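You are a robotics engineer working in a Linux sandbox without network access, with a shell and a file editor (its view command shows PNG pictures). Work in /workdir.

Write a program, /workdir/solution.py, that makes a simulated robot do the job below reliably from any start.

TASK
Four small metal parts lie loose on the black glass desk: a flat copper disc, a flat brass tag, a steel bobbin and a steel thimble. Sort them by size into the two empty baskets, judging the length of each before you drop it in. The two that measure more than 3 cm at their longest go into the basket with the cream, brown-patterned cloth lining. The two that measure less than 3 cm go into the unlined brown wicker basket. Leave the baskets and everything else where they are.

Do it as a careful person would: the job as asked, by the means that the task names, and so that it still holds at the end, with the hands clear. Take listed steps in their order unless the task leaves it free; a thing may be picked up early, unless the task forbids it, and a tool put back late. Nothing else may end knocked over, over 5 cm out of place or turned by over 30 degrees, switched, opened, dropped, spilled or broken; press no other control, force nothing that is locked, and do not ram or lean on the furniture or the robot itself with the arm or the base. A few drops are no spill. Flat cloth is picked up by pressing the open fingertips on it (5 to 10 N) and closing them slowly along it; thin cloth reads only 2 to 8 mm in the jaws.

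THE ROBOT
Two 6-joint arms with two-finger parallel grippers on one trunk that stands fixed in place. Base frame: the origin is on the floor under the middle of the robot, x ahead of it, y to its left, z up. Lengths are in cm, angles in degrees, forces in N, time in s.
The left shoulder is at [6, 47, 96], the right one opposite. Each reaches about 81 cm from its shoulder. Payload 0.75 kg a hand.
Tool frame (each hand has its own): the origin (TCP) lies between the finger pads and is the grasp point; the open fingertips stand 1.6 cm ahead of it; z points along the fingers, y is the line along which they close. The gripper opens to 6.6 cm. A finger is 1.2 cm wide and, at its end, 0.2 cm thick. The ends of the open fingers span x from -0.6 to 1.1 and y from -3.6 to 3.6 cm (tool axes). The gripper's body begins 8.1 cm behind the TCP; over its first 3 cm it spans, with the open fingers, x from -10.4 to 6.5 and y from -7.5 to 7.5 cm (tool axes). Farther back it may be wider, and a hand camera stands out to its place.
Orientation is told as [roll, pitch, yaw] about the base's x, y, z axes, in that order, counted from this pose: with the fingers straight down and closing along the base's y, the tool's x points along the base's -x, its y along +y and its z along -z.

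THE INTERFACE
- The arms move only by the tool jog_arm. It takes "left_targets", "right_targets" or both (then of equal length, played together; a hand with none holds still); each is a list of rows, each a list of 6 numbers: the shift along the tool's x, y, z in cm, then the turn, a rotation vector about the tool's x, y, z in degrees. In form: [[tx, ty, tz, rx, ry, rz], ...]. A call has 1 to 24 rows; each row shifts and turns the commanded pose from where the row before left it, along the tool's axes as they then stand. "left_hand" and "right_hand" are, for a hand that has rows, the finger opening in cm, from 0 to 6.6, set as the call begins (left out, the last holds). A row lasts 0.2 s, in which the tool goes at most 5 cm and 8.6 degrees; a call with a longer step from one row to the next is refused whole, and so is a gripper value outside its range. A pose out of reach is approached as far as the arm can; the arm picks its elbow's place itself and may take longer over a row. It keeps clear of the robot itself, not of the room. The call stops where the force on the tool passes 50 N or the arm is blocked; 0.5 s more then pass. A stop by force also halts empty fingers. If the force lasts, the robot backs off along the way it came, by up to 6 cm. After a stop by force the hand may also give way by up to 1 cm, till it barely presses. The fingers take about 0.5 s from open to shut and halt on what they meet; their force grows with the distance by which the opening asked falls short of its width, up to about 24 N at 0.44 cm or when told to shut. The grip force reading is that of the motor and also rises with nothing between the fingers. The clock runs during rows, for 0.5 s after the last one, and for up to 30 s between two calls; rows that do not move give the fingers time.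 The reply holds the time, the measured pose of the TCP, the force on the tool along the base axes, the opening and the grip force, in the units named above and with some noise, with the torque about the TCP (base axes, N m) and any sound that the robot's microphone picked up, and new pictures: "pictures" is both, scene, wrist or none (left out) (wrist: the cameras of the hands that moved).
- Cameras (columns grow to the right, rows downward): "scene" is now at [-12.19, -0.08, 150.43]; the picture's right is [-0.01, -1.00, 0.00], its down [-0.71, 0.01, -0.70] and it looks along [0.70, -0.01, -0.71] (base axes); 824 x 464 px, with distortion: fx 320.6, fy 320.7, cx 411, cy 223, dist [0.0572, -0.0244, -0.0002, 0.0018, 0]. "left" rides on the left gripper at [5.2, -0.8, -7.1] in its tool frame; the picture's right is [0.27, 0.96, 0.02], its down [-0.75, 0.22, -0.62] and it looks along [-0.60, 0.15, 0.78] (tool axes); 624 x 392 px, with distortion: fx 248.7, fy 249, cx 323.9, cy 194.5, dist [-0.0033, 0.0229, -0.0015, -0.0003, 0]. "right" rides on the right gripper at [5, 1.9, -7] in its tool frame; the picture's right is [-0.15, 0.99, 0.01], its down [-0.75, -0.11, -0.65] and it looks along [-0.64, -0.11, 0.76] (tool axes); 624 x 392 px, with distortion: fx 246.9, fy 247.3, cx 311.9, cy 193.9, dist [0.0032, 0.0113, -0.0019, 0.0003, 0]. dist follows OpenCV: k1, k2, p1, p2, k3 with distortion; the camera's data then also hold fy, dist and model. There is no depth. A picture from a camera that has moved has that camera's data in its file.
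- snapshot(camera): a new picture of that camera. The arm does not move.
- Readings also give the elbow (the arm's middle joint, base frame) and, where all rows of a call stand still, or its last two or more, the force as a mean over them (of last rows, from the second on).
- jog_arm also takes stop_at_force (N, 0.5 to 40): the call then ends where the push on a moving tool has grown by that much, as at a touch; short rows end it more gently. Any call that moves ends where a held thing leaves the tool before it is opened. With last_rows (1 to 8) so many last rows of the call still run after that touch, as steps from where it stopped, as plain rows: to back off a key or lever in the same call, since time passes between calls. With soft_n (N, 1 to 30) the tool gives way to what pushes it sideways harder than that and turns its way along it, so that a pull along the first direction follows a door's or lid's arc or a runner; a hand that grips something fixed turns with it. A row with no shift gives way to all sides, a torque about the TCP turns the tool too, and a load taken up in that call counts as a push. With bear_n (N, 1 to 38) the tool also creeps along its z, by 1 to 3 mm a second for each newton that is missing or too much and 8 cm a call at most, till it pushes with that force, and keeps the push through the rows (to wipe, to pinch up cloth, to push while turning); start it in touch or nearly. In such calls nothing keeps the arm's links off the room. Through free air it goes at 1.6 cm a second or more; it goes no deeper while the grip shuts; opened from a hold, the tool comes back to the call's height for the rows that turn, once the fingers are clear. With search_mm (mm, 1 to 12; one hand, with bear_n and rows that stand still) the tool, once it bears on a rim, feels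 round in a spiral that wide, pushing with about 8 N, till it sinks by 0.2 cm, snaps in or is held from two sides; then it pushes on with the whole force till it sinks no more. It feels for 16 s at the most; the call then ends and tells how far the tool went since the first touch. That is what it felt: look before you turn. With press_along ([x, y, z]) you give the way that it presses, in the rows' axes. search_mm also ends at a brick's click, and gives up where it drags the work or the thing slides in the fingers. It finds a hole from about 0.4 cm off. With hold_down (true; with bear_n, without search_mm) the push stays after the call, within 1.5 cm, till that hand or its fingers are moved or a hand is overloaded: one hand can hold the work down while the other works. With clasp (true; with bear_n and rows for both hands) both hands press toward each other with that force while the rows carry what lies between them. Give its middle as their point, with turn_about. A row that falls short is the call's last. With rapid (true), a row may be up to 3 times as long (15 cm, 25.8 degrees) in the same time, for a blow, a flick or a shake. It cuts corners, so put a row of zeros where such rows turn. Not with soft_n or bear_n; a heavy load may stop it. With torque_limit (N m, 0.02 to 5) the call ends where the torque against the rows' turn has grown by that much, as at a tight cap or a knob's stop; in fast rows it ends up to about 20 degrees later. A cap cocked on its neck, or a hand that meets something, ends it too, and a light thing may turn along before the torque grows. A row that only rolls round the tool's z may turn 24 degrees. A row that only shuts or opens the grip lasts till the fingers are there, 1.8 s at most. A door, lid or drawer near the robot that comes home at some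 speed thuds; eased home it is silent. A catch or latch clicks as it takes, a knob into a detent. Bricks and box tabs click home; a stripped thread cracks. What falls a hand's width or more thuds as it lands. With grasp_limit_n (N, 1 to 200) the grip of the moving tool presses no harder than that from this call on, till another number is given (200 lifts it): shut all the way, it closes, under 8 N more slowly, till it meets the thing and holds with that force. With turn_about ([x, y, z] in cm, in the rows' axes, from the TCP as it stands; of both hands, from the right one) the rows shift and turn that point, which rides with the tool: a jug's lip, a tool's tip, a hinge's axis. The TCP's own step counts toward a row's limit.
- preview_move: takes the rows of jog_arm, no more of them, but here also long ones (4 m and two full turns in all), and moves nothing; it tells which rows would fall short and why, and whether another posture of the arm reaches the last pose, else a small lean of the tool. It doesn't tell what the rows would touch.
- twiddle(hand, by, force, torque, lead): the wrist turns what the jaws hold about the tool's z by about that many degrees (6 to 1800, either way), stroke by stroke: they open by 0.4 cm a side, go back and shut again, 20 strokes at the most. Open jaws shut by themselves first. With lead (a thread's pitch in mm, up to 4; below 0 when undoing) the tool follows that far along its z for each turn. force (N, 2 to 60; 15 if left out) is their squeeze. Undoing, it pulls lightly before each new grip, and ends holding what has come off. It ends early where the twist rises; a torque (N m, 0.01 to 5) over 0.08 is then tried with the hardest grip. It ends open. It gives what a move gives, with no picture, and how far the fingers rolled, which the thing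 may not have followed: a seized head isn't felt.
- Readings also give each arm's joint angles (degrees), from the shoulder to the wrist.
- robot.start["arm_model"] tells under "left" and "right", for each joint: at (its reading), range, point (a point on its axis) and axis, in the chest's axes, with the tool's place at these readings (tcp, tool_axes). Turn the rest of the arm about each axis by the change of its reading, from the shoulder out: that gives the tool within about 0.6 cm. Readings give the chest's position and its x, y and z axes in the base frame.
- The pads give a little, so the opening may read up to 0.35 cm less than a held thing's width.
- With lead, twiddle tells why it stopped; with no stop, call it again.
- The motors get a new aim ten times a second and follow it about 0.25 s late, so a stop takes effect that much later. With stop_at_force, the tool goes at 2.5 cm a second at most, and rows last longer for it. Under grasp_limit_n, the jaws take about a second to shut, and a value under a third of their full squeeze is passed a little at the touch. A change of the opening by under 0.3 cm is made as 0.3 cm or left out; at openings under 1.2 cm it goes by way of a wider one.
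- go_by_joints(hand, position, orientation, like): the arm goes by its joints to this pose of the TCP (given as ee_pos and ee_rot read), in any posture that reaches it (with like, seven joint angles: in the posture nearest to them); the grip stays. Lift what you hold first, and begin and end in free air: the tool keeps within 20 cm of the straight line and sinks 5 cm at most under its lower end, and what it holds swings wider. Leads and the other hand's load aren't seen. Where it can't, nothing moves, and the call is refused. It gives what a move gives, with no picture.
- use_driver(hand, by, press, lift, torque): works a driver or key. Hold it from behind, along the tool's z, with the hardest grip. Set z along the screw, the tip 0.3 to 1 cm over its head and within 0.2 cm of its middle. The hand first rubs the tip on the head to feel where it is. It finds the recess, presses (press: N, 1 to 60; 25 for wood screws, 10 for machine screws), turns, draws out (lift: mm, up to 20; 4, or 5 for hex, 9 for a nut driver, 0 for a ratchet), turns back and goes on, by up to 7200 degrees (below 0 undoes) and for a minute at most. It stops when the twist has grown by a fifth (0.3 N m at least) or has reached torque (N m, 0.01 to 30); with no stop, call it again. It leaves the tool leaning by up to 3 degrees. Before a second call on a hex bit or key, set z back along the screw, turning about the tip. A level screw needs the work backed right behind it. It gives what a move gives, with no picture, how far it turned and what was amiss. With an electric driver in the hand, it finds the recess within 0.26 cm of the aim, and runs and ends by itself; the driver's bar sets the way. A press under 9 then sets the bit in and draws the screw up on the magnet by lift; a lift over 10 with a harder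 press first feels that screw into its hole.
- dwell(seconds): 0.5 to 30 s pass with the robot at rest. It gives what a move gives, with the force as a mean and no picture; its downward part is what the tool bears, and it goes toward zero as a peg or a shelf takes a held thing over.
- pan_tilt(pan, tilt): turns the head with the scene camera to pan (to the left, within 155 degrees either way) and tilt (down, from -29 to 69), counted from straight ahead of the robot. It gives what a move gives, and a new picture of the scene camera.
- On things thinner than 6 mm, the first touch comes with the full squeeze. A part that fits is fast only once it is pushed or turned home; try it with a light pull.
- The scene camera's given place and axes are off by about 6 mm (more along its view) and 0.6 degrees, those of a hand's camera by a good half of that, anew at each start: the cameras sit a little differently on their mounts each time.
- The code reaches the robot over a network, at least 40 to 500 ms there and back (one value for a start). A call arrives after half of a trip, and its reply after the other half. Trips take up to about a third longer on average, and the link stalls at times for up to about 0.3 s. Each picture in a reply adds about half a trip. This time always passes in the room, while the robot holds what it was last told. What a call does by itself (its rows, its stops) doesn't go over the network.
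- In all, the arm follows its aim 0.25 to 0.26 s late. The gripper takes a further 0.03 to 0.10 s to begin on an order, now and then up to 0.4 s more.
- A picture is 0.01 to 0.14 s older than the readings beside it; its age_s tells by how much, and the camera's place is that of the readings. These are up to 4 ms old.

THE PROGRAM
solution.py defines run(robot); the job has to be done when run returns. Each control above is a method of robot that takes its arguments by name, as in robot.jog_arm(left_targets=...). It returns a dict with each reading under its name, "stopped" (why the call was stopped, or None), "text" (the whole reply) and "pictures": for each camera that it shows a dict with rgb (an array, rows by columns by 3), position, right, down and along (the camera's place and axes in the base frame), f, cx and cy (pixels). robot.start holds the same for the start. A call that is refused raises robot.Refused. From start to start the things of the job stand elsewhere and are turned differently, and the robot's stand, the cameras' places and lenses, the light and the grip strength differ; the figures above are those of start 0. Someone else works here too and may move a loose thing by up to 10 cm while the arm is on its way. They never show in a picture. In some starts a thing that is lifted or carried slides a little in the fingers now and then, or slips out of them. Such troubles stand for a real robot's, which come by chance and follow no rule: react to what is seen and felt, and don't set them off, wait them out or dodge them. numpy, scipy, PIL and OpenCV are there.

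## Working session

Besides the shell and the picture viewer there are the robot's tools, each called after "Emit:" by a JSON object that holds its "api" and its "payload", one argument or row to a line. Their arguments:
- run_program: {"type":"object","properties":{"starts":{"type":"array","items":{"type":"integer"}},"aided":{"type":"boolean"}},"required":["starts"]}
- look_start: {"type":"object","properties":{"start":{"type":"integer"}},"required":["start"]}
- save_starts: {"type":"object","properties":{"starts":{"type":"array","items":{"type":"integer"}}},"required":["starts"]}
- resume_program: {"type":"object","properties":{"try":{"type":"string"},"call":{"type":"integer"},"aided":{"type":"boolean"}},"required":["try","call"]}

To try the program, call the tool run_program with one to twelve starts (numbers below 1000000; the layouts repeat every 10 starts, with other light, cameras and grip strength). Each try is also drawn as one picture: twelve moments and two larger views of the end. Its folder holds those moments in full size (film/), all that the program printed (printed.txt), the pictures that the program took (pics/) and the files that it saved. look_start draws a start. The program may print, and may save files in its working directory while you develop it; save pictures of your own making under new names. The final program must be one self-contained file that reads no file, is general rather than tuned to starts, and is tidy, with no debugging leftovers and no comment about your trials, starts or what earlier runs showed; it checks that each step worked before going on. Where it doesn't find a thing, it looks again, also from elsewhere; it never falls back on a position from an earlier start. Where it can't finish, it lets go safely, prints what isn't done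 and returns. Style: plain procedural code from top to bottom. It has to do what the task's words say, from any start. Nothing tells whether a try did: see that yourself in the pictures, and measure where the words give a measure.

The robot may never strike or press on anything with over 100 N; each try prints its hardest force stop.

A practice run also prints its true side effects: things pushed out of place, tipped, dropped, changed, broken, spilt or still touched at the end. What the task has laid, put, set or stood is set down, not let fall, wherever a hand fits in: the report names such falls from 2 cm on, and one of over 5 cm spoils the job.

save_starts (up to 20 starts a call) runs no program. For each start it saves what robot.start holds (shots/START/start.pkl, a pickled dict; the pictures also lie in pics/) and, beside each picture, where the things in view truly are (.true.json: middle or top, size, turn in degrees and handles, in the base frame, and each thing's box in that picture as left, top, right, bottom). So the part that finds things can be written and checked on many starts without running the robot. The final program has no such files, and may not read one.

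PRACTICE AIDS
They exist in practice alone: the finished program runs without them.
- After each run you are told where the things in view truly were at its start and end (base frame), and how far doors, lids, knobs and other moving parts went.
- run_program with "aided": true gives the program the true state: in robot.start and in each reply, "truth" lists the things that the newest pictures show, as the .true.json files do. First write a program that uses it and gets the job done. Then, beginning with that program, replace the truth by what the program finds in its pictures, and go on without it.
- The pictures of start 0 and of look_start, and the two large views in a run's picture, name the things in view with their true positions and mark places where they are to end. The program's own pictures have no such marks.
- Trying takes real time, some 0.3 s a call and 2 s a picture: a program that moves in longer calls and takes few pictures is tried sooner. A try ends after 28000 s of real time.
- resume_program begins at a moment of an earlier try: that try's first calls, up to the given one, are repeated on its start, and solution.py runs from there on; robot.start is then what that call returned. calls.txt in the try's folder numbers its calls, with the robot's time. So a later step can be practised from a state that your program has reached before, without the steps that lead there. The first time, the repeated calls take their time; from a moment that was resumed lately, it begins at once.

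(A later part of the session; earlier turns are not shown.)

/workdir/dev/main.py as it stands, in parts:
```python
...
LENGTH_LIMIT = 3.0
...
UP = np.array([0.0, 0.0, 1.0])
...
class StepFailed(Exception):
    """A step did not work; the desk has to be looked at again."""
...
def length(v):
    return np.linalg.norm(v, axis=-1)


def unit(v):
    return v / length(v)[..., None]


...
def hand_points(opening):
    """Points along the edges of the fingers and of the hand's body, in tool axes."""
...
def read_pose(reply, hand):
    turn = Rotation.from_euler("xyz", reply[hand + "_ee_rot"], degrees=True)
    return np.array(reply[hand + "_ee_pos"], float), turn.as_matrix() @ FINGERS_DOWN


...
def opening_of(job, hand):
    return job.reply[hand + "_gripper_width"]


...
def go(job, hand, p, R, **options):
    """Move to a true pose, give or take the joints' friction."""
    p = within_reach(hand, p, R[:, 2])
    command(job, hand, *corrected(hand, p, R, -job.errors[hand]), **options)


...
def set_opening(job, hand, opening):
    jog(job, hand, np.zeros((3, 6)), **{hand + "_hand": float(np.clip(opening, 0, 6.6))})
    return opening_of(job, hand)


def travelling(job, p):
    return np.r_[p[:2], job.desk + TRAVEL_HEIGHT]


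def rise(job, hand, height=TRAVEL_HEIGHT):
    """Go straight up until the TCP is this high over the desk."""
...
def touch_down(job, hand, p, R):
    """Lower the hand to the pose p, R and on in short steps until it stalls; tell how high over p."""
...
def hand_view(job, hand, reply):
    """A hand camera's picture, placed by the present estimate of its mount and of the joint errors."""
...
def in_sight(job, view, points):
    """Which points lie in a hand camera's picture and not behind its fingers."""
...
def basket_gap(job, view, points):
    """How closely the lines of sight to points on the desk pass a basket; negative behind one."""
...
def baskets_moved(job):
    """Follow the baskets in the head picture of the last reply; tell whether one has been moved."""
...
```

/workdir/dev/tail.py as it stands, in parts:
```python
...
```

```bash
    for level in np.arange(3.3, 5.55, 0.06):
        mask = (bright > level).astype(np.uint8)
        for contour in cv2.findContours(mask, cv2.RETR_LIST, cv2.CHAIN_APPROX_NONE)[0]:
            area = -cv2.contourArea(contour, oriented=True)
            if not 1.4 < area / per_cm ** 2 < 24 or area < 0.85 * cv2.contourArea(cv2.convexHull(contour)):
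                continue
            edge = contour[:, 0].astype(np.float32)
            outward = unit(edge - edge.mean(0)) * 0.15 * per_cm
            contrast = np.percentile(sample(bright, edge - outward) - sample(bright, edge + outward), 25)
            border = grid[contour[:, 0, 1], contour[:, 0, 0]]
            xy, sides, angle = cv2.minAreaRect(border[:, :2].astype(np.float32))
            whole = np.abs(border[:, :2] - centre).max() < half - 0.2
            if whole and contrast > 0.18 and min(sides) > 1.2 and max(sides) < 7.5:
                found.append(SimpleNamespace(
                    xy=np.array(xy), length=max(sides), width=min(sides), border=border,
                    yaw=(angle + 90 * (sides[1] > sides[0])) * DEGREE, rank=contrast * area ** 0.75,
                    middle=0.25 if max(sides) > LENGTH_LIMIT else 1.1,
                    reading=view.reading, ray=unit(np.r_[xy, z] - view.position) @ view.tool))
    kept = []
    for shape in sorted(found, key=lambda shape: -shape.rank):
        if all(length(shape.xy - other.xy) > 1.6 for other in kept):
            kept.append(shape)
    return [shape for shape in kept if in_sight(job, view, shape.border).all()
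            and basket_gap(job, view, shape.border).mean() > -0.5]


def sighted_places(job, part, errors, desk):
    """Where each picture of a part puts it, and how far off that may be."""
    p, R = (np.array(column) for column in zip(*[shape.reading for shape in part.shapes]))
    p, R = corrected(part.hand, p, R, errors)
    cameras = p + R @ job.mounts[part.hand]
    rays = np.einsum("nij,nj->ni", R, [shape.ray for shape in part.shapes])
    slants, heights = rays[:, :2] / -rays[:, 2:], cameras[:, 2] - desk - part.middle
    doubts = np.hypot(0.004 * heights, 0.4 * part.middle * length(slants))
    return cameras[:, :2] + slants * heights[:, None], doubts


def calibrate(job):
    """Fit the joint errors and the desk's height to all sightings and touches; place the newest part."""
    def misfits(x):
        errors, desk = {"left": x[:6] * JOINT_ERRORS, "right": x[6:12] * JOINT_ERRORS}, USUAL_DESK_HEIGHT + x[12]
        terms = [x]
        for part in job.parts:
            weight = 1.0 if part is job.parts[-1] else 0.5
            places, doubts = sighted_places(job, part, errors[part.hand], desk)
            terms.append((weight * (places - np.average(places, 0, doubts ** -2)) / doubts[:, None]).ravel())
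            p, R = part.shapes[-1].reading
            terms.append(weight * (corrected(part.hand, p, R, errors[part.hand])[0] - p) / 0.6)
        for hand, reading, opening in job.touches:
            p, R = corrected(hand, *reading, errors[hand])
            terms.append([(p[2] - tip_drop(R, opening) - desk) / 0.12])
        return np.concatenate(terms)

    x = least_squares(misfits, np.zeros(13), loss="soft_l1", f_scale=2.0, ftol=1e-4).x
    job.errors, job.desk = {"left": x[:6] * JOINT_ERRORS, "right": x[6:12] * JOINT_ERRORS}, USUAL_DESK_HEIGHT + x[12]
    part = job.parts[-1]
    places, doubts = sighted_places(job, part, job.errors[part.hand], job.desk)
    part.xy = np.average(places, 0, doubts ** -2 * 2.0 ** np.arange(len(places)))


def sight(job, part, tolerance):
    """Look for a part in the hand picture of the last reply, and note the sighting."""
    view = hand_view(job, part.hand, job.reply)
    for shape in sorted(outlines(job, view, part.xy, 7.0), key=lambda shape: length(shape.xy - part.xy)):
        if length(shape.xy - part.xy) < tolerance and abs(shape.width - part.width) < 0.9:
            part.shapes.append(shape)
            return True
    return False


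def measure(job, hand, shape):
    """See a shape from both sides and from close above. A true part keeps its place on the desk."""
    part = SimpleNamespace(hand=hand, xy=shape.xy, width=shape.width, shapes=[])
    p, R = plan_look(job, hand, shape.xy, lowest=7.0)
    ahead, aside = unit(R[:, 0] * [1, 1, 0]), R[:, 1]
    replies = []
    for place in (travelling(job, p) - 4 * ahead + 4 * aside, travelling(job, p) - 4 * aside):
        go(job, hand, place, R, pictures="wrist")
        replies.append(job.reply)
        sight(job, part, 1.6)
    if not part.shapes:
        return None
    go(job, hand, travelling(job, p), R, pictures="scene")
    if baskets_moved(job):
        raise StepFailed("a basket has been moved")
    go(job, hand, p, R, step=2.0, pictures="wrist")
    replies.append(job.reply)
    if not sight(job, part, 2.2):
        return None
    part.shapes.insert(0, shape)
    part.middle = part.shapes[-1].middle
    job.parts.append(part)
    calibrate(job)
    refine_baskets(job, hand, replies)
    seen = [shape for reply in replies for shape in outlines(job, hand_view(job, hand, reply), part.xy, 11.0)]
    part.others = [shape for shape in seen if length(shape.xy - part.xy) > 1.5]
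    best = ([part.shapes[-1]] + [shape for shape in seen if length(shape.xy - part.xy) <= 1.5])[-1]
    part.length, part.width, part.yaw, part.middle = best.length, best.width, best.yaw, best.middle
    part.basket = "lined" if part.length > LENGTH_LIMIT else "wicker"
    return part


def inspect(job, hand, xy):
    """Look down on a place with one hand; give the part that lies nearest to it, or None."""
    park(job, "left" if hand == "right" else "right")
    rise(job, hand)
    p, R = plan_look(job, hand, xy, lowest=7.0)
    go(job, hand, travelling(job, p), R, step=4.0, pictures="wrist")
    shapes = outlines(job, hand_view(job, hand, job.reply), xy, 13.0)
    for shape in sorted(shapes, key=lambda shape: length(shape.xy - xy))[:2]:
        rise(job, hand)
        part = measure(job, hand, shape)
        if part:
            return part
    return None


def find_part(job):
    """The next part on the desk. All of the glass is searched as long as one is unaccounted for."""
    for hand in SHOULDERS:
        park(job, hand)
    survey = job.survey = survey_desk(job, locate_baskets(job))
    missing = min(job.sorted.values()) < PARTS_PER_BASKET
    clear = survey.specks[survey.clarity > 0.55][:4]
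    places = [(xy, 0.0) for xy in job.leads]
    places += [(xy, 2.5) for xy in sorted(clear, key=lambda xy: -length(xy - survey.middle))]
    if missing:
        places += [(xy, 4.0) for xy in survey.specks[:8]]
        places += [(xy, 8.0) for xy in sorted(survey.places, key=lambda xy: length(xy - survey.middle))]
    job.leads = []
    for xy, spacing in places:
        if all(length(xy - empty) >= spacing for empty in job.empty_places):
            part = inspect(job, min(SHOULDERS, key=lambda hand: length(xy - SHOULDERS[hand][:2])), xy)
            if part:
                return part
            job.empty_places.append(xy)
    return None


# ---------------------------------------------------------------- choosing poses

def cheapest(cost, bounds):
    best = differential_evolution(lambda x: cost(*x), bounds, popsize=40, maxiter=12 * len(bounds), seed=0,
                                  tol=0, atol=0.02, polish=False, vectorized=True, updating="deferred")
    return best.x, best.fun


def excess(value, limit):
    return np.maximum(value - limit, 0)


def strain(job, hand, p, R):
    """A cost for poses near the limits of the arm, or far round from where its wrist now is."""
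    along, distance = forearm(hand, p, R[..., 2])
    bend, roll = np.arccos((along * R[..., 2]).sum(-1)) / DEGREE, wrist_roll(hand, p, R) / DEGREE
    return (30 * excess(distance, PLANNED_REACH) + 0.1 * excess(distance, PLANNED_REACH - 3)
            + excess(np.abs(roll), 160) + excess(bend, 116) + excess(25, bend)
            + np.abs(roll - wrist_roll(hand, *job.aims[hand]) / DEGREE) / 900)


def room(job, hand, p, R, points, others=()):
    """The least gap round the hand at a pose and on the way straight down to it."""
    offsets = points @ np.swapaxes(R, -1, -2)
    gaps = [clearance(job, within_reach(hand, p + UP * lift, R[..., 2])[..., None, :] + offsets, others)
            for lift in (0, 8)]
    body = p[..., None, :] + offsets[..., points[:, 2] < -6, :]
    gaps.append((body[..., 2] - job.desk).min(-1))
    gaps.append((body[..., 0] - SHOULDERS[hand][0]).min(-1) - 10)
    return np.min(gaps, axis=0)


def plan_look(job, hand, xy, lowest=TRAVEL_HEIGHT):
    """A pose, as low as is safe, whose camera looks straight down on xy past the fingertips."""
    points = hand_points(6.6)
    for basket in job.baskets.values():
        if -3 < rim_distance(basket, xy) < 4:
            xy = xy + unit(xy - basket.xy) * (4 - rim_distance(basket, xy))

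    def pose(yaw, pitch, height):
        R = leaning_axes(yaw, pitch, 0)
        return (np.r_[xy, 0] - R @ job.mounts[hand]) * [1, 1, 0] + np.multiply.outer(job.desk + height, UP), R

    def cost(yaw, pitch, height):
        wanted, R = pose(yaw, pitch, height)
        p = within_reach(hand, wanted, R[..., 2])
        return (length(wanted - p) + strain(job, hand, p, R) + pitch / DEGREE / 20 + height / 5
                + 3 * excess(4.0, room(job, hand, p, R, points)))

    bounds = [(-np.pi, np.pi), (24 * DEGREE, 42 * DEGREE), (lowest, TRAVEL_HEIGHT)]
    p, R = pose(*cheapest(cost, bounds)[0])
    return within_reach(hand, p, R[:, 2]), R


def grip_position(job, part, R, xy):
    """The TCP's place that puts the fingertips on the desk and the pads' middle on a part at xy."""
    z = np.linspace(-0.6, 1.6, 23)
    x = np.linspace(np.interp(z, FINGER[:, 0], FINGER[:, 1]), np.interp(z, FINGER[:, 0], FINGER[:, 2]), 9)
    pad = np.c_[x.ravel(), np.zeros(x.size), np.tile(z, 9)]
    heights = R[..., 2, :] @ pad.T
    weights = excess(part.middle + 0.2, heights - heights.min(-1, keepdims=True))
    middle = np.einsum("...ij,...j->...i", R, weights @ pad / weights.sum(-1, keepdims=True))
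    return (np.r_[xy, 0] - middle) * [1, 1, 0] + np.multiply.outer(job.desk + tip_drop(R, part.width + 2), UP)


def plan_grasp(job, hand, part):
    """The roomiest upright grasp: level for a flat part, and across the width of an oblong one."""
    points = hand_points(part.width + 2)
    flat, oblong = part.length > LENGTH_LIMIT, part.length > 1.3 * part.width

    def cost(yaw, pitch, tilt):
        R = leaning_axes(yaw, pitch, tilt)
        p = grip_position(job, part, R, part.xy)
        sight_line = unit(p + UP * 4 + R @ job.mounts[hand] - np.r_[part.xy, job.desk])
        return (strain(job, hand, p, R) + 1.5 * excess(3.0, room(job, hand, p, R, points, part.others)) ** 2
                + (pitch / DEGREE / (18 if flat else 30)) ** 2 + (tilt / DEGREE / 10) ** 2
                + (np.arccos(sight_line[..., 2]) / DEGREE / 40) ** 2 + 100 * oblong * np.sin(yaw - part.yaw) ** 2)

    most_tilt = 0 if flat else 20 * DEGREE
    angles, price = cheapest(cost, [(-np.pi, np.pi), (-50 * DEGREE, 50 * DEGREE), (-most_tilt, most_tilt)])
    R = leaning_axes(*angles)
    p = grip_position(job, part, R, part.xy)
    gap = room(job, hand, p, R, points, part.others)
    possible = gap > -0.8 and length(within_reach(hand, p, R[:, 2]) - p) < 0.5
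    return SimpleNamespace(hand=hand, R=R, angles=angles, gap=gap, price=price if possible else np.inf)


def plan_release(job, hand, basket, points):
    """The lowest pose with the fingertips well inside a basket and the hand clear of it, or None."""
    tip = fingertips(0).mean(0)

    def pose(x, y, height, yaw, pitch, tilt):
        R = leaning_axes(yaw, pitch, tilt)
        return np.stack([basket.xy[0] + x, basket.xy[1] + y, job.desk + height], -1) - R @ tip, R

    def cost(x, y, height, yaw, pitch, tilt):
        p, R = pose(x, y, height, yaw, pitch, tilt)
        gap = room(job, hand, p, R, points)
        return (strain(job, hand, p, R) + height + 8 * excess(1.6, gap) + 0.5 * excess(3.5, gap)
                + 8 * excess(rim_distance(basket, (p + R @ tip)[..., :2]), -4.5)
                + (pitch / DEGREE / 40) ** 2 + (tilt / DEGREE / 20) ** 2)

    top = rim_height(job, basket) - job.desk + 4
    p, R = pose(*cheapest(cost, [(-9, 9), (-9, 9), (1.5, top), (-np.pi, np.pi),
                                 (-50 * DEGREE, 50 * DEGREE), (-25 * DEGREE, 25 * DEGREE)])[0])
    p = within_reach(hand, p, R[:, 2])
    inside = rim_distance(basket, (p + R @ tip)[:2]) < -3.5
    return (p, R) if inside and room(job, hand, p, R, points) > 0.8 else None


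def plan_set_down(job, part, grasp):
    """A pose that stands a held part on free glass, as it stood before, where both hands reach it."""
    places, hand = job.survey.places, grasp.hand
    costs = 2 * excess(8, job.survey.margins) + 0.05 * length(places - part.xy)
    costs += sum(excess(length(places - shoulder[:2]), 59) for shoulder in SHOULDERS.values())
    costs += sum(excess(9, rim_distance(basket, places)) for basket in job.baskets.values())
    costs += sum(2 * excess(8, length(places - speck)) for speck in job.survey.specks[job.survey.clarity > 0.4])
    xy, points = places[costs.argmin()], hand_points(part.width + 2)

    def pose(yaw):
        R = leaning_axes(yaw, *grasp.angles[1:])
        return grip_position(job, part, R, xy), R

    def cost(yaw):
        return strain(job, hand, *pose(yaw)) + excess(4.0, room(job, hand, *pose(yaw), points))

    return xy, *pose(*cheapest(cost, [(-np.pi, np.pi)])[0])


# ---------------------------------------------------------------- handling a part

def choose_grasp(job, part):
    """The better of the two hands' grasps, counting a detour if the hand cannot reach the basket."""
    grasps = [plan_grasp(job, hand, part) for hand in SHOULDERS]
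    for grasp in grasps:
        grasp.direct = bool(plan_release(job, grasp.hand, job.baskets[part.basket], hand_points(part.width + 2)))
    if not any(grasp.direct for grasp in grasps):
        raise StepFailed(f"the {part.basket} basket is out of reach")
    return min(grasps, key=lambda grasp: grasp.price + 4 * (not grasp.direct))


def pick_up(job, part, grasp):
    """Come down on a part under the camera's eye, touch the desk and pinch the part."""
    hand, R = grasp.hand, grasp.R
    if grasp.price == np.inf:
        raise StepFailed("no hand can get at the part")
    rise(job, hand)
    go(job, hand, travelling(job, grip_position(job, part, R, part.xy)), R, pictures="both")
    if baskets_moved(job):
        raise StepFailed("a basket has been moved")
    for lift in (None, 9.0, 4.0):
        if lift:
            (go if lift > 5 else steer)(job, hand, grip_position(job, part, R, part.xy) + UP * lift, R, pictures="wrist")
        view = hand_view(job, hand, job.reply)
        steep = unit(view.position - np.r_[part.xy, job.desk])[2] > 0.85
        if (steep or part.length > LENGTH_LIMIT) and sight(job, part, 1.2):
            calibrate(job)
        if not lift:
            set_opening(job, hand, part.width + 2)
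    if touch_down(job, hand, grip_position(job, part, R, part.xy), R) > (0.8 if job.touches else 1.5):
        raise StepFailed("the fingers met something above the desk")
    touch = hand, read_pose(job.reply, hand), opening_of(job, hand)
    if abs(set_opening(job, hand, 0) - part.width + 0.2) > 0.9:
        set_opening(job, hand, part.width + 2)
        raise StepFailed("the fingers did not close on the part")
    job.touches.append(touch)
    calibrate(job)


def holding(job, hand):
    return opening_of(job, hand) > 0.15 and job.reply[hand + "_finger_force"] > 5


def let_go(job, hand):
    """Open, rise a little and make sure that the fingers are empty."""
    p, R = true_pose(job, hand)
    opening = opening_of(job, hand) + 1.8
    for lift in (4.5, 5.5, 6.5):
        set_opening(job, hand, opening)
        go(job, hand, p + UP * lift, R, step=1.2)
        steer(job, hand, p + UP * lift, R)
        if set_opening(job, hand, 0) < 0.15:
            return
    raise StepFailed("the part stays between the fingers")


def put_in_basket(job, part, grasp):
    hand = grasp.hand
    rise(job, hand)
    for _ in range(3):
        go(job, hand, *plan_look(job, hand, job.baskets[part.basket].xy), step=2.5, pictures="both")
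        if not baskets_moved(job):
            break
    refine_baskets(job, hand, [job.reply])
    ring = np.array([np.r_[turn2(k * np.pi / 6)[0] * [part.length, part.width] / 2 @ turn2(part.yaw), 0] for k in range(12)])
    points = np.vstack([hand_points(part.width + 2), fingertips(0).mean(0) + ring @ grasp.R])
    release = plan_release(job, hand, job.baskets[part.basket], points)
    if not release:
        raise StepFailed(f"the {part.basket} basket is out of reach")
    p, R = release
    go(job, hand, travelling(job, p), R, step=2.5, pictures="scene")
    if baskets_moved(job):
        raise StepFailed("a basket has been moved")
    go(job, hand, (p + travelling(job, p)) / 2, R, step=1.5)
    steer(job, hand, p + UP * 2, R)
    steer(job, hand, p, R)
    let_go(job, hand)
    job.sorted[part.basket] += 1


def put_on_desk(job, part, grasp):
    hand = grasp.hand
    xy, p, R = plan_set_down(job, part, grasp)
    rise(job, hand)
    go(job, hand, travelling(job, p), R, step=2.5, pictures="scene")
    if baskets_moved(job):
        raise StepFailed("a basket has been moved")
    go(job, hand, p + UP * 6, R, step=2.0)
    touch_down(job, hand, p, R)
    job.leads = [xy]
    let_go(job, hand)


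def sort_part(job, part):
    """Take a measured part to its basket, or to where the other hand can take it on."""
    grasp = choose_grasp(job, part)
    hand, direct = grasp.hand, grasp.direct
    if hand != part.hand:
        again = inspect(job, hand, part.xy)
        if not again or again.basket != part.basket:
            raise StepFailed("the part is no longer where it was seen")
        part, grasp = again, plan_grasp(job, hand, again)
    print(f"A part measures {part.length:.1f} cm: it belongs in the {part.basket} basket.")
    pick_up(job, part, grasp)
    for put in [put_in_basket] * 3 * direct + [put_on_desk] * 3:
        try:
            return put(job, part, grasp)
        except StepFailed:
            if not holding(job, hand):
                break
    p, R = true_pose(job, hand)
    xy = (p + R @ fingertips(0).mean(0))[:2]
    if rim_distance(job.baskets[part.basket], xy) < -4 and p[2] < rim_height(job, job.baskets[part.basket]) + 4:
        job.sorted[part.basket] += 1
    else:
        job.leads, job.empty_places = [xy], []
        raise StepFailed("the part has left the fingers on the way")


def run(robot):
    job = SimpleNamespace(
        robot=robot, reply=robot.start, desk=USUAL_DESK_HEIGHT, parts=[], touches=[], leads=[], empty_places=[],
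        aims={hand: read_pose(robot.start, hand) for hand in SHOULDERS},
        mounts={hand: camera_mount(hand, robot.start) for hand in SHOULDERS},
        errors={hand: np.zeros(6) for hand in SHOULDERS}, sorted={kind: 0 for kind in BASKETS})
    for _ in range(14):
        try:
            for hand in SHOULDERS:
                park(job, hand)
                if opening_of(job, hand) < 6.3:
                    set_opening(job, hand, 6.6)
            part = find_part(job)
            if not part:
                break
            sort_part(job, part)
        except StepFailed as failure:
            print(f"Looking again, because {failure}.")
    for hand in SHOULDERS:
        park(job, hand)
    for kind, count in job.sorted.items():
        if count < PARTS_PER_BASKET:
            print(f"Not done: only {count} of {PARTS_PER_BASKET} parts are known to be in the {kind} basket.")
E
cat > tail.py <<'E'


# ======== development logging
import pickle as _pickle, time as _time, traceback as _tb, sys as _sys
_LOG, _NOTES, _T = [], [], {}
_PARTS = ('thimble', 'steel bobbin', 'copper disc', 'brass fob')
np.set_printoptions(precision=2, suppress=True, linewidth=200)
def _note(*a): _NOTES.append('%3d ' % (len(_LOG) - 1) + ' '.join(('%.2f' % x if isinstance(x, (float, np.floating)) else str(x)) for x in a))
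def _keep(name, kw, r):
    d = dict(r); d['call'] = name; d['kw'] = kw
    d['tag'] = '/'.join(f.name for f in _tb.extract_stack() if f.name in _STEPS)
    d['pictures'] = {c: dict(p, rgb=cv2.imencode('.png', np.asarray(p['rgb'], np.uint8), [cv2.IMWRITE_PNG_COMPRESSION, 1])[1]) for c, p in (r.get('pictures') or {}).items()} if not _REPLAY else {}
    _LOG.append(d)
    if r.get('pictures'):
        for t in r.get('truth', []):
            o = _T.get(t['name'])
            if o and 'centre' in t and length(np.array(o['centre']) - t['centre']) > 0.3: _note('   TRUE MOVE', t['name'], o['centre'], t['centre'], t['size'], t.get('yaw'))
            _T[t['name']] = t
    if r.get('stopped'): _note('   STOP', d['tag'], r['stopped'][:80])
    return r
_REPLAY = False
_STEPS = 'park rise touch_down locate_baskets measure inspect pick_up let_go put_in_basket put_on_desk set_opening'.split()
class _Proxy:
    def __init__(s, robot): s.r = robot; s.Refused = robot.Refused; s.start = _keep('start', {}, robot.start)
    def __getattr__(s, n): return lambda **kw: _keep(n, kw, getattr(s.r, n)(**kw))
def _near(xy):
    c = [(length(xy - _T[n]['centre'][:2]), n) for n in _PARTS if n in _T]
    return (min(c)[1], xy - _T[min(c)[1]]['centre'][:2]) if c else ('?', xy)
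def _wrap(name, after):
    f = globals()[name]
    def g(*a, **k):
        t = _time.process_time(); out = f(*a, **k); after(out, _time.process_time() - t, *a, **k); return out
    globals()[name] = g
def _berr(B): return ' '.join('%s %s q%.2f' % (k, b.xy - (_T[k + ' basket']['centre'][:2] if _T else 0), b.quality) for k, b in B.items())
_wrap('locate_baskets', lambda o, t, job: _note('head', _berr(job.baskets)))
_wrap('refine_baskets', lambda o, t, job, *a: _note('  refined', _berr(job.baskets)))
_wrap('baskets_moved', lambda o, t, job: _note('  moved?', o, [round(float(rim_quality(job, view_of(job.reply['pictures']['scene']), b)), 2) for b in job.head_baskets.values()], _berr(job.baskets) if o else ''))
_wrap('inspect', lambda o, t, job, h, xy: _note('inspect', h, xy, *(('None',) if not o else (*_near(o.xy), o.length, o.width, len(o.others)))))
_wrap('measure', lambda o, t, job, h, s: o or _note('  false shape', s.xy, s.length, s.width, *_near(s.xy)))
_wrap('sight', lambda o, t, job, part, *a: _note('  sight', *((part.shapes[-1].xy - part.xy, part.shapes[-1].length, part.shapes[-1].width) if o else ('MISS',)), 'h', true_pose(job, part.hand)[0][2] - job.desk))
_wrap('calibrate', lambda o, t, job: _note('    cal', *_near(job.parts[-1].xy), 'desk', job.desk - (_T['wicker basket']['foot_top_z'][0] if _T else 0), (job.errors[job.parts[-1].hand] / DEGREE).round(1)))
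_wrap('plan_grasp', lambda o, t, job, h, part: _note('  grasp', h, (o.angles / DEGREE).round(), 'gap', o.gap, 'price', o.price, 't', t))
_wrap('plan_release', lambda o, t, job, h, b, pts: _note('  release', h, *(('None',) if not o else ('tipz', (o[0] + o[1] @ fingertips(0).mean(0))[2] - job.desk, 'lean', np.arccos(-o[1][2, 2]) / DEGREE, 'roll', wrist_roll(h, *o) / DEGREE, 'gap', room(job, h, *o, pts))), 't', t))
_wrap('touch_down', lambda o, t, job, h, p, R: _note('  touch', true_pose(job, h)[0] - p, Rotation.from_matrix(R.T @ true_pose(job, h)[1]).as_rotvec(degrees=True).round(1), job.reply[h + '_force']))
_wrap('pick_up', lambda o, t, job, part, g: _note('PICKED', opening_of(job, g.hand), job.reply[g.hand + '_finger_force']))
_wrap('put_in_basket', lambda o, t, job, *a: _note('PUT', job.sorted))
_wrap('put_on_desk', lambda o, t, job, *a: _note('RELAYED', job.leads))
_run, _print = run, print
def print(*a): _note('>>', *a); _print(*a)
def run(robot):
    try: _run(_Proxy(robot))
    except Exception: print(_tb.format_exc()[-900:])
    finally:
        if not _REPLAY:
            _pickle.dump(_LOG, open('log.pkl', 'wb')); open('notes.txt', 'w').write('\n'.join(_NOTES) + '\n')
            _print(len(_LOG), 'calls', sum(len(d['pictures']) for d in _LOG), 'pics')
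E
cat > mk.sh <<'E'
cd /workdir && cat dev/main.py dev/tail.py > solution.py && python -c "import ast;ast.parse(open('solution.py').read())" && wc -l dev/main.py
E
sh mk.sh; df -h /workdir | tail -1; du -sh /workdir/runs
```

```text
917 dev/main.py
/dev/vda        252G  1.9G   80G   3% /
468M	/workdir/runs
```

Emit:
{"api": "run_program", "payload": {
  "starts": [0],
  "aided": true
}}

```text
start 0: the program ran to its end; ended at 376 s after 170 calls; force stops 0; side effects: none; picture: runs/007_start0/film.png
truly, at the start (base frame, cm): thimble middle [53.8, -1.1, 79.3], turned 122.0 degrees; wicker basket middle [66.0, -12.0, 83.9], turned 179.0 degrees; steel bobbin middle [39.0, 6.1, 78.7], turned 23.0 degrees; brass fob middle [35.9, 28.4, 78.3], turned -2.0 degrees; lined basket middle [60.0, 28.3, 82.4], turned -103.0 degrees; copper disc middle [46.4, 8.4, 78.3], turned -78.0 degrees
truly, at the end (base frame, cm): thimble middle [72.2, -7.5, 79.4], turned -65.0 degrees; wicker basket middle [66.0, -12.0, 83.9], turned 179.0 degrees; steel bobbin middle [71.8, -11.0, 79.1], turned -44.0 degrees; brass fob middle [60.1, 30.5, 78.7], turned 78.0 degrees; lined basket middle [60.0, 28.3, 82.4], turned -103.0 degrees; copper disc middle [61.4, 27.2, 79.0], turned 46.0 degrees
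A part measures 5.9 cm: it belongs in the lined basket.
Looking again, because the fingers did not close on the part.
A part measures 5.9 cm: it belongs in the lined basket.
A part measures 2.2 cm: it belongs in the wicker basket.
A part measures 3.6 cm: it belongs in the lined basket.
A part measures 2.1 cm: it belongs in the wicker basket.
171 calls 67 pics
```

```bash
cd /workdir && cat runs/007_start0/notes.txt
```

```text
  3 head lined [-0.81  1.28] q0.90 wicker [-0.37  1.36] q0.98
  5   sight [0.18 0.06] 5.89 2.71 h 19.13
  6   sight [-0.05 -0.18] 5.98 2.75 h 18.24
  7   moved? False [0.52, 0.98] 
  8   sight [-0.16  0.16] 5.92 2.71 h 7.53
  8     cal brass fob [-0.31  0.06] desk 0.08 [-0.   0.2 -0.4  0.1  1.5 -0.9]
  8   refined lined [-0.36  0.38] q0.90 wicker [-0.37  1.36] q0.98
  8 inspect left [35.75 29.5 ] brass fob [-0.31  0.06] 5.94 2.77 2
  8   grasp left [-3.  3.  0.] gap 3.64 price 0.32 t 0.11
  8   grasp right [ 61. -50.   0.] gap 0.12 price inf t 0.20
  8   release left tipz 1.51 lean 1.53 roll 159.81 gap 2.80 t 0.79
  8   release right None t 0.83
  8 >> A part measures 5.9 cm: it belongs in the lined basket.
 11   moved? False [0.65, 0.98] 
 11   sight [ 0.04 -0.01] 5.88 2.79 h 18.39
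 11     cal brass fob [-0.39  0.16] desk 0.18 [-0.   0.2 -0.2  0.1  1.6 -1. ]
 13   sight [-0.14 -0.07] 5.86 2.71 h 11.09
 13     cal brass fob [-0.35  0.06] desk 0.22 [ 0.   0.1 -0.3 -0.   1.6 -1. ]
 14    TRUE MOVE brass fob [35.9, 28.4, 78.3] [38.3, 23.5, 78.3] [6.0, 2.6, 0.4] -2.00
 14   sight MISS h 5.57
 21   touch [ 0.02 -0.   -0.13] [0.3 0.  0.3] [1.0, -1.3, 9.9]
 23 >> Looking again, because the fingers did not close on the part.
 28    TRUE MOVE brass fob [38.3, 23.5, 78.3] [39.2, 21.6, 78.3] [6.0, 2.6, 0.4] -2.00
 28 head lined [-1.11  1.14] q0.90 wicker [-0.73  1.4 ] q0.98
 30   sight [ 0.06 -0.09] 5.95 2.73 h 19.20
 31   sight [-0.01 -0.11] 5.87 2.73 h 17.91
 32   moved? False [0.5, 0.98] 
 33   sight [ 0.06 -0.08] 5.86 2.71 h 7.65
 33     cal brass fob [-0.34 -0.  ] desk 0.09 [ 0.   0.2 -0.2 -0.1  1.4 -1.1]
 33   refined lined [-0.81 -0.06] q0.90 wicker [-0.73  1.4 ] q0.98
 33 inspect left [38.   22.25] brass fob [-0.34 -0.  ] 5.94 2.75 0
 33   grasp left [0. 1. 0.] gap 2.98 price 0.35 t 0.10
 33   grasp right [ 55. -50.   0.] gap 1.21 price inf t 0.15
 33   release left tipz 1.51 lean 5.92 roll -12.33 gap 3.14 t 0.79
 33   release right None t 0.83
 33 >> A part measures 5.9 cm: it belongs in the lined basket.
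 36   moved? False [0.63, 0.95] 
 36   sight [0.05 0.  ] 5.93 2.80 h 18.06
 36     cal brass fob [-0.39  0.09] desk 0.14 [ 0.   0.2 -0.1 -0.1  1.4 -1.2]
 38   sight [-0.12 -0.09] 5.89 2.72 h 11.21
 38     cal brass fob [-0.4   0.05] desk 0.14 [ 0.1 -0.   0.  -0.2  1.4 -1.2]
 39   sight [-0.25 -0.05] 5.76 2.66 h 5.65
 39     cal brass fob [-0.49  0.04] desk 0.05 [ 0.1 -0.2  0.1 -0.4  1.4 -1.3]
 46   touch [ 0.04 -0.07  0.02] [-0.3 -0.   0.4] [-1.3, 1.1, 13.1]
 47     cal brass fob [-0.49  0.04] desk 0.06 [ 0.1 -0.2  0.1 -0.4  1.4 -1.3]
 47 PICKED 2.49 23.60
 50    TRUE MOVE brass fob [39.2, 21.6, 78.3] [58.5, 29.2, 96.0] [6.0, 2.6, 0.4] 92.00
 50   moved? False [0.82, 0.95] 
 50   refined lined [-0.51  0.24] q0.90 wicker [-0.73  1.4 ] q0.98
 50   release left tipz 1.50 lean 0.20 roll -95.92 gap 2.47 t 0.66
 51    TRUE MOVE brass fob [58.5, 29.2, 96.0] [59.2, 31.0, 95.7] [6.0, 2.6, 0.4] 79.00
 51   moved? False [0.83, 0.95] 
 58 PUT {'lined': 1, 'wicker': 0}
 63    TRUE MOVE brass fob [59.2, 31.0, 95.7] [60.1, 30.5, 78.7] [6.0, 2.6, 0.4] 78.00
 63 head lined [-0.94  1.21] q0.92 wicker [-0.51  1.33] q0.98
 64 inspect left [39.  44.5] None
 66   sight [-0.03 -0.12] 2.19 2.12 h 17.56
 67   sight [0.03 0.06] 2.25 2.19 h 19.23
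 68   moved? False [0.61, 0.98] 
 69   sight [-0.03 -0.03] 2.19 2.19 h 7.59
 69     cal steel bobbin [-0.51  0.07] desk -0.02 [ 0.2 -0.   0.  -0.4  1.3 -1.2]
 69   refined lined [-0.49  0.31] q0.92 wicker [-0.51  1.33] q0.98
 69 inspect left [38.75  7.  ] steel bobbin [-0.51  0.07] 2.19 2.19 2
 69   grasp left [13.  7. -0.] gap 4.48 price 0.24 t 0.11
 69   grasp right [-105.   17.    1.] gap 3.35 price 0.60 t 0.25
 69   release left tipz 13.17 lean 46.81 roll -159.15 gap 1.60 t 0.77
 69   release right tipz 7.12 lean 20.76 roll 24.04 gap 1.63 t 0.76
 69 >> A part measures 2.2 cm: it belongs in the wicker basket.
 72   moved? False [0.42, 0.92] 
 72   sight [0.08 0.05] 2.21 2.17 h 17.39
 72     cal steel bobbin [-0.53  0.05] desk -0.01 [ 0.1 -0.   0.1 -0.4  1.3 -1.2]
 74   sight [0.11 0.08] 2.21 2.17 h 10.66
 74     cal steel bobbin [-0.51  0.05] desk 0.02 [ 0.1 -0.   0.  -0.4  1.3 -1.2]
 75   sight [0.08 0.12] 2.31 2.23 h 6.26
 75     cal steel bobbin [-0.51  0.06] desk 0.04 [ 0.1 -0.1 -0.  -0.4  1.4 -1.2]
 82   touch [-0.01  0.01  0.02] [-0.2  0.2  0.1] [-0.4, 0.5, 8.8]
 83     cal steel bobbin [-0.52  0.06] desk 0.03 [ 0.1 -0.  -0.  -0.4  1.4 -1.2]
 83 PICKED 1.94 24.40
 86    TRUE MOVE steel bobbin [39.0, 6.1, 78.7] [55.8, -3.5, 96.7] [2.1, 2.1, 1.2] 135.00
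 86    TRUE MOVE paper stack [94.5, -18.8, 85.1] [94.1, -18.8, 83.1] [20.6, 25.6, 2.0] 171.00
 86   moved? False [0.53, 0.81] 
 86   refined lined [-0.94  1.21] q0.92 wicker [-0.51  0.43] q0.98
 86   release left tipz 13.21 lean 49.11 roll 159.85 gap 1.62 t 0.87
 88    TRUE MOVE steel bobbin [55.8, -3.5, 96.7] [59.9, -2.9, 96.8] [2.1, 2.1, 1.2] 162.00
 88    TRUE MOVE paper stack [94.1, -18.8, 83.1] [94.5, -18.8, 85.1] [20.6, 25.6, 2.0] 164.00
 88    TRUE MOVE paper stack [94.5, -18.8, 85.1] [94.1, -18.8, 83.1] [20.6, 25.6, 2.0] 171.00
 88    TRUE MOVE paper stack [94.1, -18.8, 83.1] [94.2, -18.8, 81.1] [20.6, 25.6, 2.0] 165.00
 88    TRUE MOVE paper stack [94.2, -18.8, 81.1] [94.1, -19.0, 79.1] [20.6, 25.6, 2.0] 172.00
 88   moved? False [0.64, 0.85] 
 95 PUT {'lined': 1, 'wicker': 1}
 99    TRUE MOVE steel bobbin [59.9, -2.9, 96.8] [71.8, -11.0, 79.1] [2.1, 2.1, 1.2] -44.00
 99 head lined [-0.93  1.22] q0.92 wicker [-0.56  1.43] q0.98
102   sight [-0.06 -0.06] 3.62 3.50 h 19.21
103   sight [-0.02  0.11] 3.62 3.58 h 17.42
104   moved? False [0.56, 0.84] 
105   sight [0.13 0.01] 3.62 3.58 h 7.56
105     cal copper disc [-0.45 -0.08] desk 0.02 [-0.  -0.  -0.1 -0.1  1.2 -1.3]
105   refined lined [-0.93  1.22] q0.92 wicker [-0.41  1.43] q0.98
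105 inspect left [45.5   9.25] copper disc [-0.45 -0.08] 3.63 3.61 1
105   grasp left [-136.    3.    0.] gap 5.86 price 0.27 t 0.06
105   grasp right [ 54. -27.   0.] gap 5.19 price 3.50 t 0.16
105   release left tipz 1.50 lean 6.40 roll -6.74 gap 2.88 t 0.85
105   release right None t 0.86
105 >> A part measures 3.6 cm: it belongs in the lined basket.
108   moved? False [0.54, 0.88] 
108   sight [-0.09  0.09] 3.69 3.56 h 19.22
108     cal copper disc [-0.44 -0.05] desk 0.00 [ 0.  -0.  -0.1 -0.2  1.1 -1.2]
110   sight [0.06 0.09] 3.69 3.50 h 11.21
110     cal copper disc [-0.44 -0.03] desk 0.02 [ 0.  -0.  -0.1 -0.2  1.1 -1.2]
111   sight [0.12 0.03] 3.69 3.50 h 5.63
111     cal copper disc [-0.37 -0.11] desk -0.01 [ 0.   0.  -0.1 -0.1  1.  -1.3]
118   touch [-0.05  0.07  0.05] [ 0.2  0.1 -0.1] [-9.2, 8.3, 8.1]
119     cal copper disc [-0.38 -0.1 ] desk -0.04 [ 0.   0.  -0.1 -0.1  1.  -1.3]
119 PICKED 3.45 24.20
122    TRUE MOVE copper disc [46.4, 8.4, 78.3] [59.2, 27.8, 93.7] [3.6, 3.6, 0.3] -80.00
122   moved? False [0.73, 0.98] 
122   refined lined [-0.48  0.02] q0.92 wicker [-0.56  1.43] q0.98
122   release left tipz 1.51 lean 4.19 roll -6.81 gap 3.01 t 0.88
123    TRUE MOVE copper disc [59.2, 27.8, 93.7] [59.1, 27.7, 95.6] [3.6, 3.6, 0.3] 45.00
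123   moved? False [0.86, 0.98] 
130 PUT {'lined': 2, 'wicker': 1}
135    TRUE MOVE copper disc [59.1, 27.7, 95.6] [61.4, 27.2, 79.0] [3.6, 3.6, 0.3] 46.00
135 head lined [-0.89  1.26] q0.93 wicker [-0.42  1.34] q0.98
138   sight [-0.02 -0.02] 2.25 2.21 h 16.68
139   sight [ 0.09 -0.03] 2.31 2.06 h 19.09
140   moved? False [0.57, 0.78] 
141   sight [-0.06 -0.16] 2.06 2.00 h 7.70
141     cal thimble [-0.5  -0.04] desk 0.08 [ 0.1 -0.1 -0.1 -0.4  1.1 -1.6]
141   refined lined [-1.19  0.21] q0.93 wicker [-0.57  0.74] q0.98
141 inspect left [54.5   0.25] thimble [-0.5  -0.04] 2.12 2.06 0
141   grasp left [154.  34.   0.] gap 1.86 price 3.30 t 0.15
141   grasp right [ -7. -23.   8.] gap 2.06 price 3.66 t 0.21
141   release left tipz 13.04 lean 48.32 roll 2.42 gap 1.61 t 0.84
141   release right tipz 6.27 lean 23.78 roll -149.88 gap 1.64 t 0.84
141 >> A part measures 2.1 cm: it belongs in the wicker basket.
144   moved? False [0.61, 0.77] 
144   sight [-0.03 -0.06] 2.12 2.06 h 18.03
144     cal thimble [-0.51 -0.05] desk 0.08 [ 0.1 -0.1 -0.1 -0.4  1.1 -1.4]
146    TRUE MOVE paper stack [94.1, -19.0, 79.1] [94.1, -18.8, 83.1] [20.6, 25.6, 2.0] 171.00
146   sight [ 0.   -0.06] 2.00 2.00 h 10.96
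146     cal thimble [-0.52 -0.1 ] desk 0.09 [ 0.1 -0.1 -0.1 -0.4  1.1 -1.3]
147    TRUE MOVE paper stack [94.1, -18.8, 83.1] [94.2, -18.8, 81.1] [20.6, 25.6, 2.0] 165.00
147   sight [ 0.06 -0.06] 2.12 2.00 h 5.35
147     cal thimble [-0.46 -0.16] desk 0.08 [ 0.  -0.1 -0.  -0.4  1.  -1.3]
154   touch [ 0.01 -0.09  0.18] [ 0.1  0.2 -0. ] [-2.7, 1.8, 8.5]
155     cal thimble [-0.51 -0.1 ] desk -0.04 [ 0.   0.   0.  -0.4  1.  -1.3]
155 PICKED 1.88 24.00
159    TRUE MOVE thimble [53.8, -1.1, 79.3] [55.7, -3.5, 97.1] [2.1, 2.1, 2.3] 88.00
159    TRUE MOVE paper stack [94.2, -18.8, 81.1] [94.5, -18.8, 85.1] [20.6, 25.6, 2.0] 164.00
159    TRUE MOVE paper stack [94.5, -18.8, 85.1] [94.1, -18.8, 83.1] [20.6, 25.6, 2.0] 171.00
159   moved? False [0.57, 0.77] 
159   refined lined [-0.89  1.26] q0.93 wicker [-0.72  0.44] q0.98
159   release left tipz 13.04 lean 48.93 roll 3.15 gap 1.60 t 0.92
160    TRUE MOVE thimble [55.7, -3.5, 97.1] [59.3, -2.5, 96.4] [2.1, 2.1, 2.3] -120.00
160    TRUE MOVE paper stack [94.1, -18.8, 83.1] [94.5, -18.8, 85.1] [20.6, 25.6, 2.0] 164.00
160    TRUE MOVE paper stack [94.5, -18.8, 85.1] [94.1, -18.8, 83.1] [20.6, 25.6, 2.0] 171.00
160    TRUE MOVE paper stack [94.1, -18.8, 83.1] [94.2, -18.8, 81.1] [20.6, 25.6, 2.0] 165.00
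160    TRUE MOVE paper stack [94.2, -18.8, 81.1] [94.1, -19.0, 79.1] [20.6, 25.6, 2.0] 172.00
160   moved? False [0.61, 0.79] 
167 PUT {'lined': 2, 'wicker': 2}
170    TRUE MOVE thimble [59.3, -2.5, 96.4] [72.2, -7.5, 79.4] [2.1, 2.1, 2.3] -65.00
170 head lined [-0.89  1.26] q0.93 wicker [-0.44  1.44] q0.98
```

View /workdir/runs/007_start0/film.png

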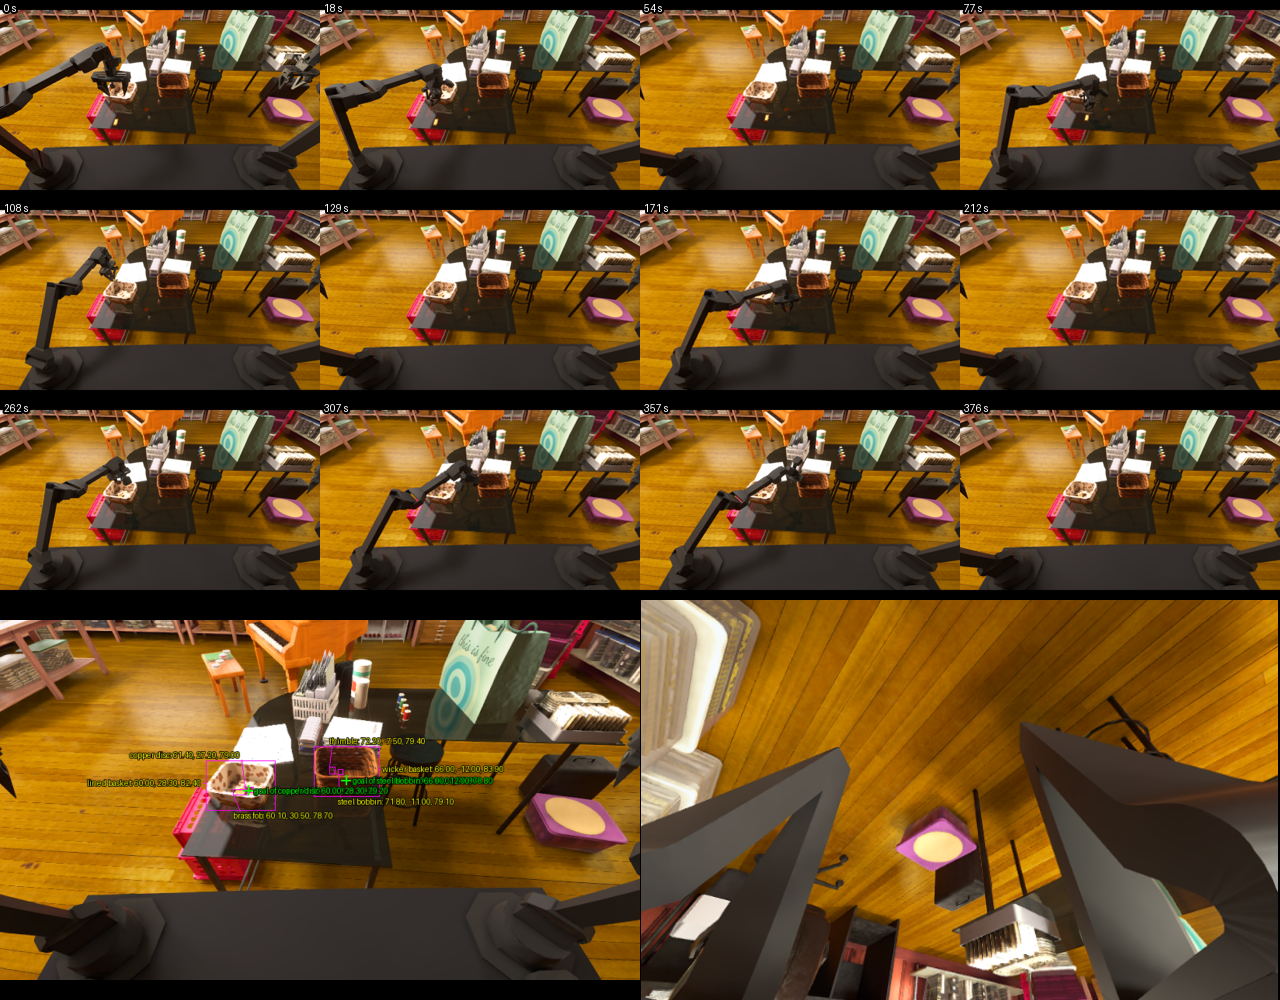

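```bash
cd /workdir/dev && python - <<'E'
import re
s=open('main.py').read()
a=s.index('def choose_grasp'); b=s.index('def holding')
s=s[:a]+'''def choose_route(job, part):
    """The hand that picks a part up, and the one that can let it go lowest in its basket."""
    grasps = {hand: plan_grasp(job, hand, part).price for hand in SHOULDERS}
    releases = {hand: plan_release(job, hand, job.baskets[part.basket], hand_points(part.width + 2))
                for hand in SHOULDERS}
    routes = [(grasps[first] + release[0][2] + 3 * (first != last), first, last)
              for first in SHOULDERS for last, release in releases.items() if release]
    if not routes:
        raise StepFailed(f"the {part.basket} basket is out of reach")
    return min(routes)[1:]


def still_there(job, part):
    """Refine a part's place by the last hand picture. False if it should show there and does not."""
    view = hand_view(job, part.hand, job.reply)
    border = part.shapes[-1].border
    steepness = unit(view.position - border.mean(0))[2]
    if steepness < (0.6 if part.length > LENGTH_LIMIT else 0.85):
        return True
    if sight(job, part, 1.2):
        calibrate(job)
        return True
    return not (in_sight(job, view, border) & (basket_gap(job, view, border) > 0.5)).all()


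def pick_up(job, part, grasp):
    """Come down on a part under the camera's eye, touch the desk and pinch the part."""
    hand, R = grasp.hand, grasp.R
    if grasp.price == np.inf:
        raise StepFailed("no hand can get at the part")
    rise(job, hand)
    go(job, hand, travelling(job, grip_position(job, part, R, part.xy)), R)
    set_opening(job, hand, part.width + 2)
    lost_before = any(length(part.xy - xy) < 1.0 for xy in job.lost_at)
    for move, lift in ((go, 15.0), (go, 8.0), (steer, 3.5)):
        move(job, hand, grip_position(job, part, R, part.xy) + UP * lift, R, pictures="both")
        if baskets_moved(job):
            raise StepFailed("a basket has been moved")
        if not still_there(job, part) and not lost_before:
            job.lost_at.append(part.xy)
            raise StepFailed("the part no longer shows where it was")
    if touch_down(job, hand, grip_position(job, part, R, part.xy), R) > (0.8 if job.touches else 1.5):
        raise StepFailed("the fingers met something above the desk")
    touch = hand, read_pose(job.reply, hand), opening_of(job, hand)
    if abs(set_opening(job, hand, 0) - part.width + 0.2) > 0.9:
        set_opening(job, hand, max(opening_of(job, hand), part.width) + 1)
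        raise StepFailed("the fingers did not close on the part")
    job.touches.append(touch)
    calibrate(job)


'''+s[b:]
s=s.replace('''    grasp = choose_grasp(job, part)
    hand, direct = grasp.hand, grasp.direct
    if hand != part.hand:
        again = inspect(job, hand, part.xy)
        if not again or again.basket != part.basket:
            raise StepFailed("the part is no longer where it was seen")
        part, grasp = again, plan_grasp(job, hand, again)
''','''    hand, last_hand = choose_route(job, part)
    if hand != part.hand:
        seen, part = part, inspect(job, hand, part.xy)
        if not part or length(part.xy - seen.xy) > 2.5:
            raise StepFailed("the part no longer shows where it was")
    grasp = plan_grasp(job, hand, part)
''').replace("* 3 * direct +","* 3 * (hand == last_hand) +").replace("leads=[], empty_places=[],","leads=[], empty_places=[],\n        lost_at=[],")
open('main.py','w').write(s)
t=open('tail.py').read()
t=t.replace("if o and 'centre' in t and","if o and 'centre' in t and t['name'] != 'paper stack' and (t['centre'][2] < 86) and")
t=t.replace("_note('   TRUE MOVE', t['name'],","_note('   TRUE MOVE', d['tag'], t['name'],")
t=t.replace("def print(*a): _note('>>', *a); _print(*a)","def print(*a):\n    _note('>>', *a)\n    if 'measures' not in a[0]: _print(*a)")
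open('tail.py','w').write(t)
E
sh mk.sh
```

```text
930 dev/main.py
```

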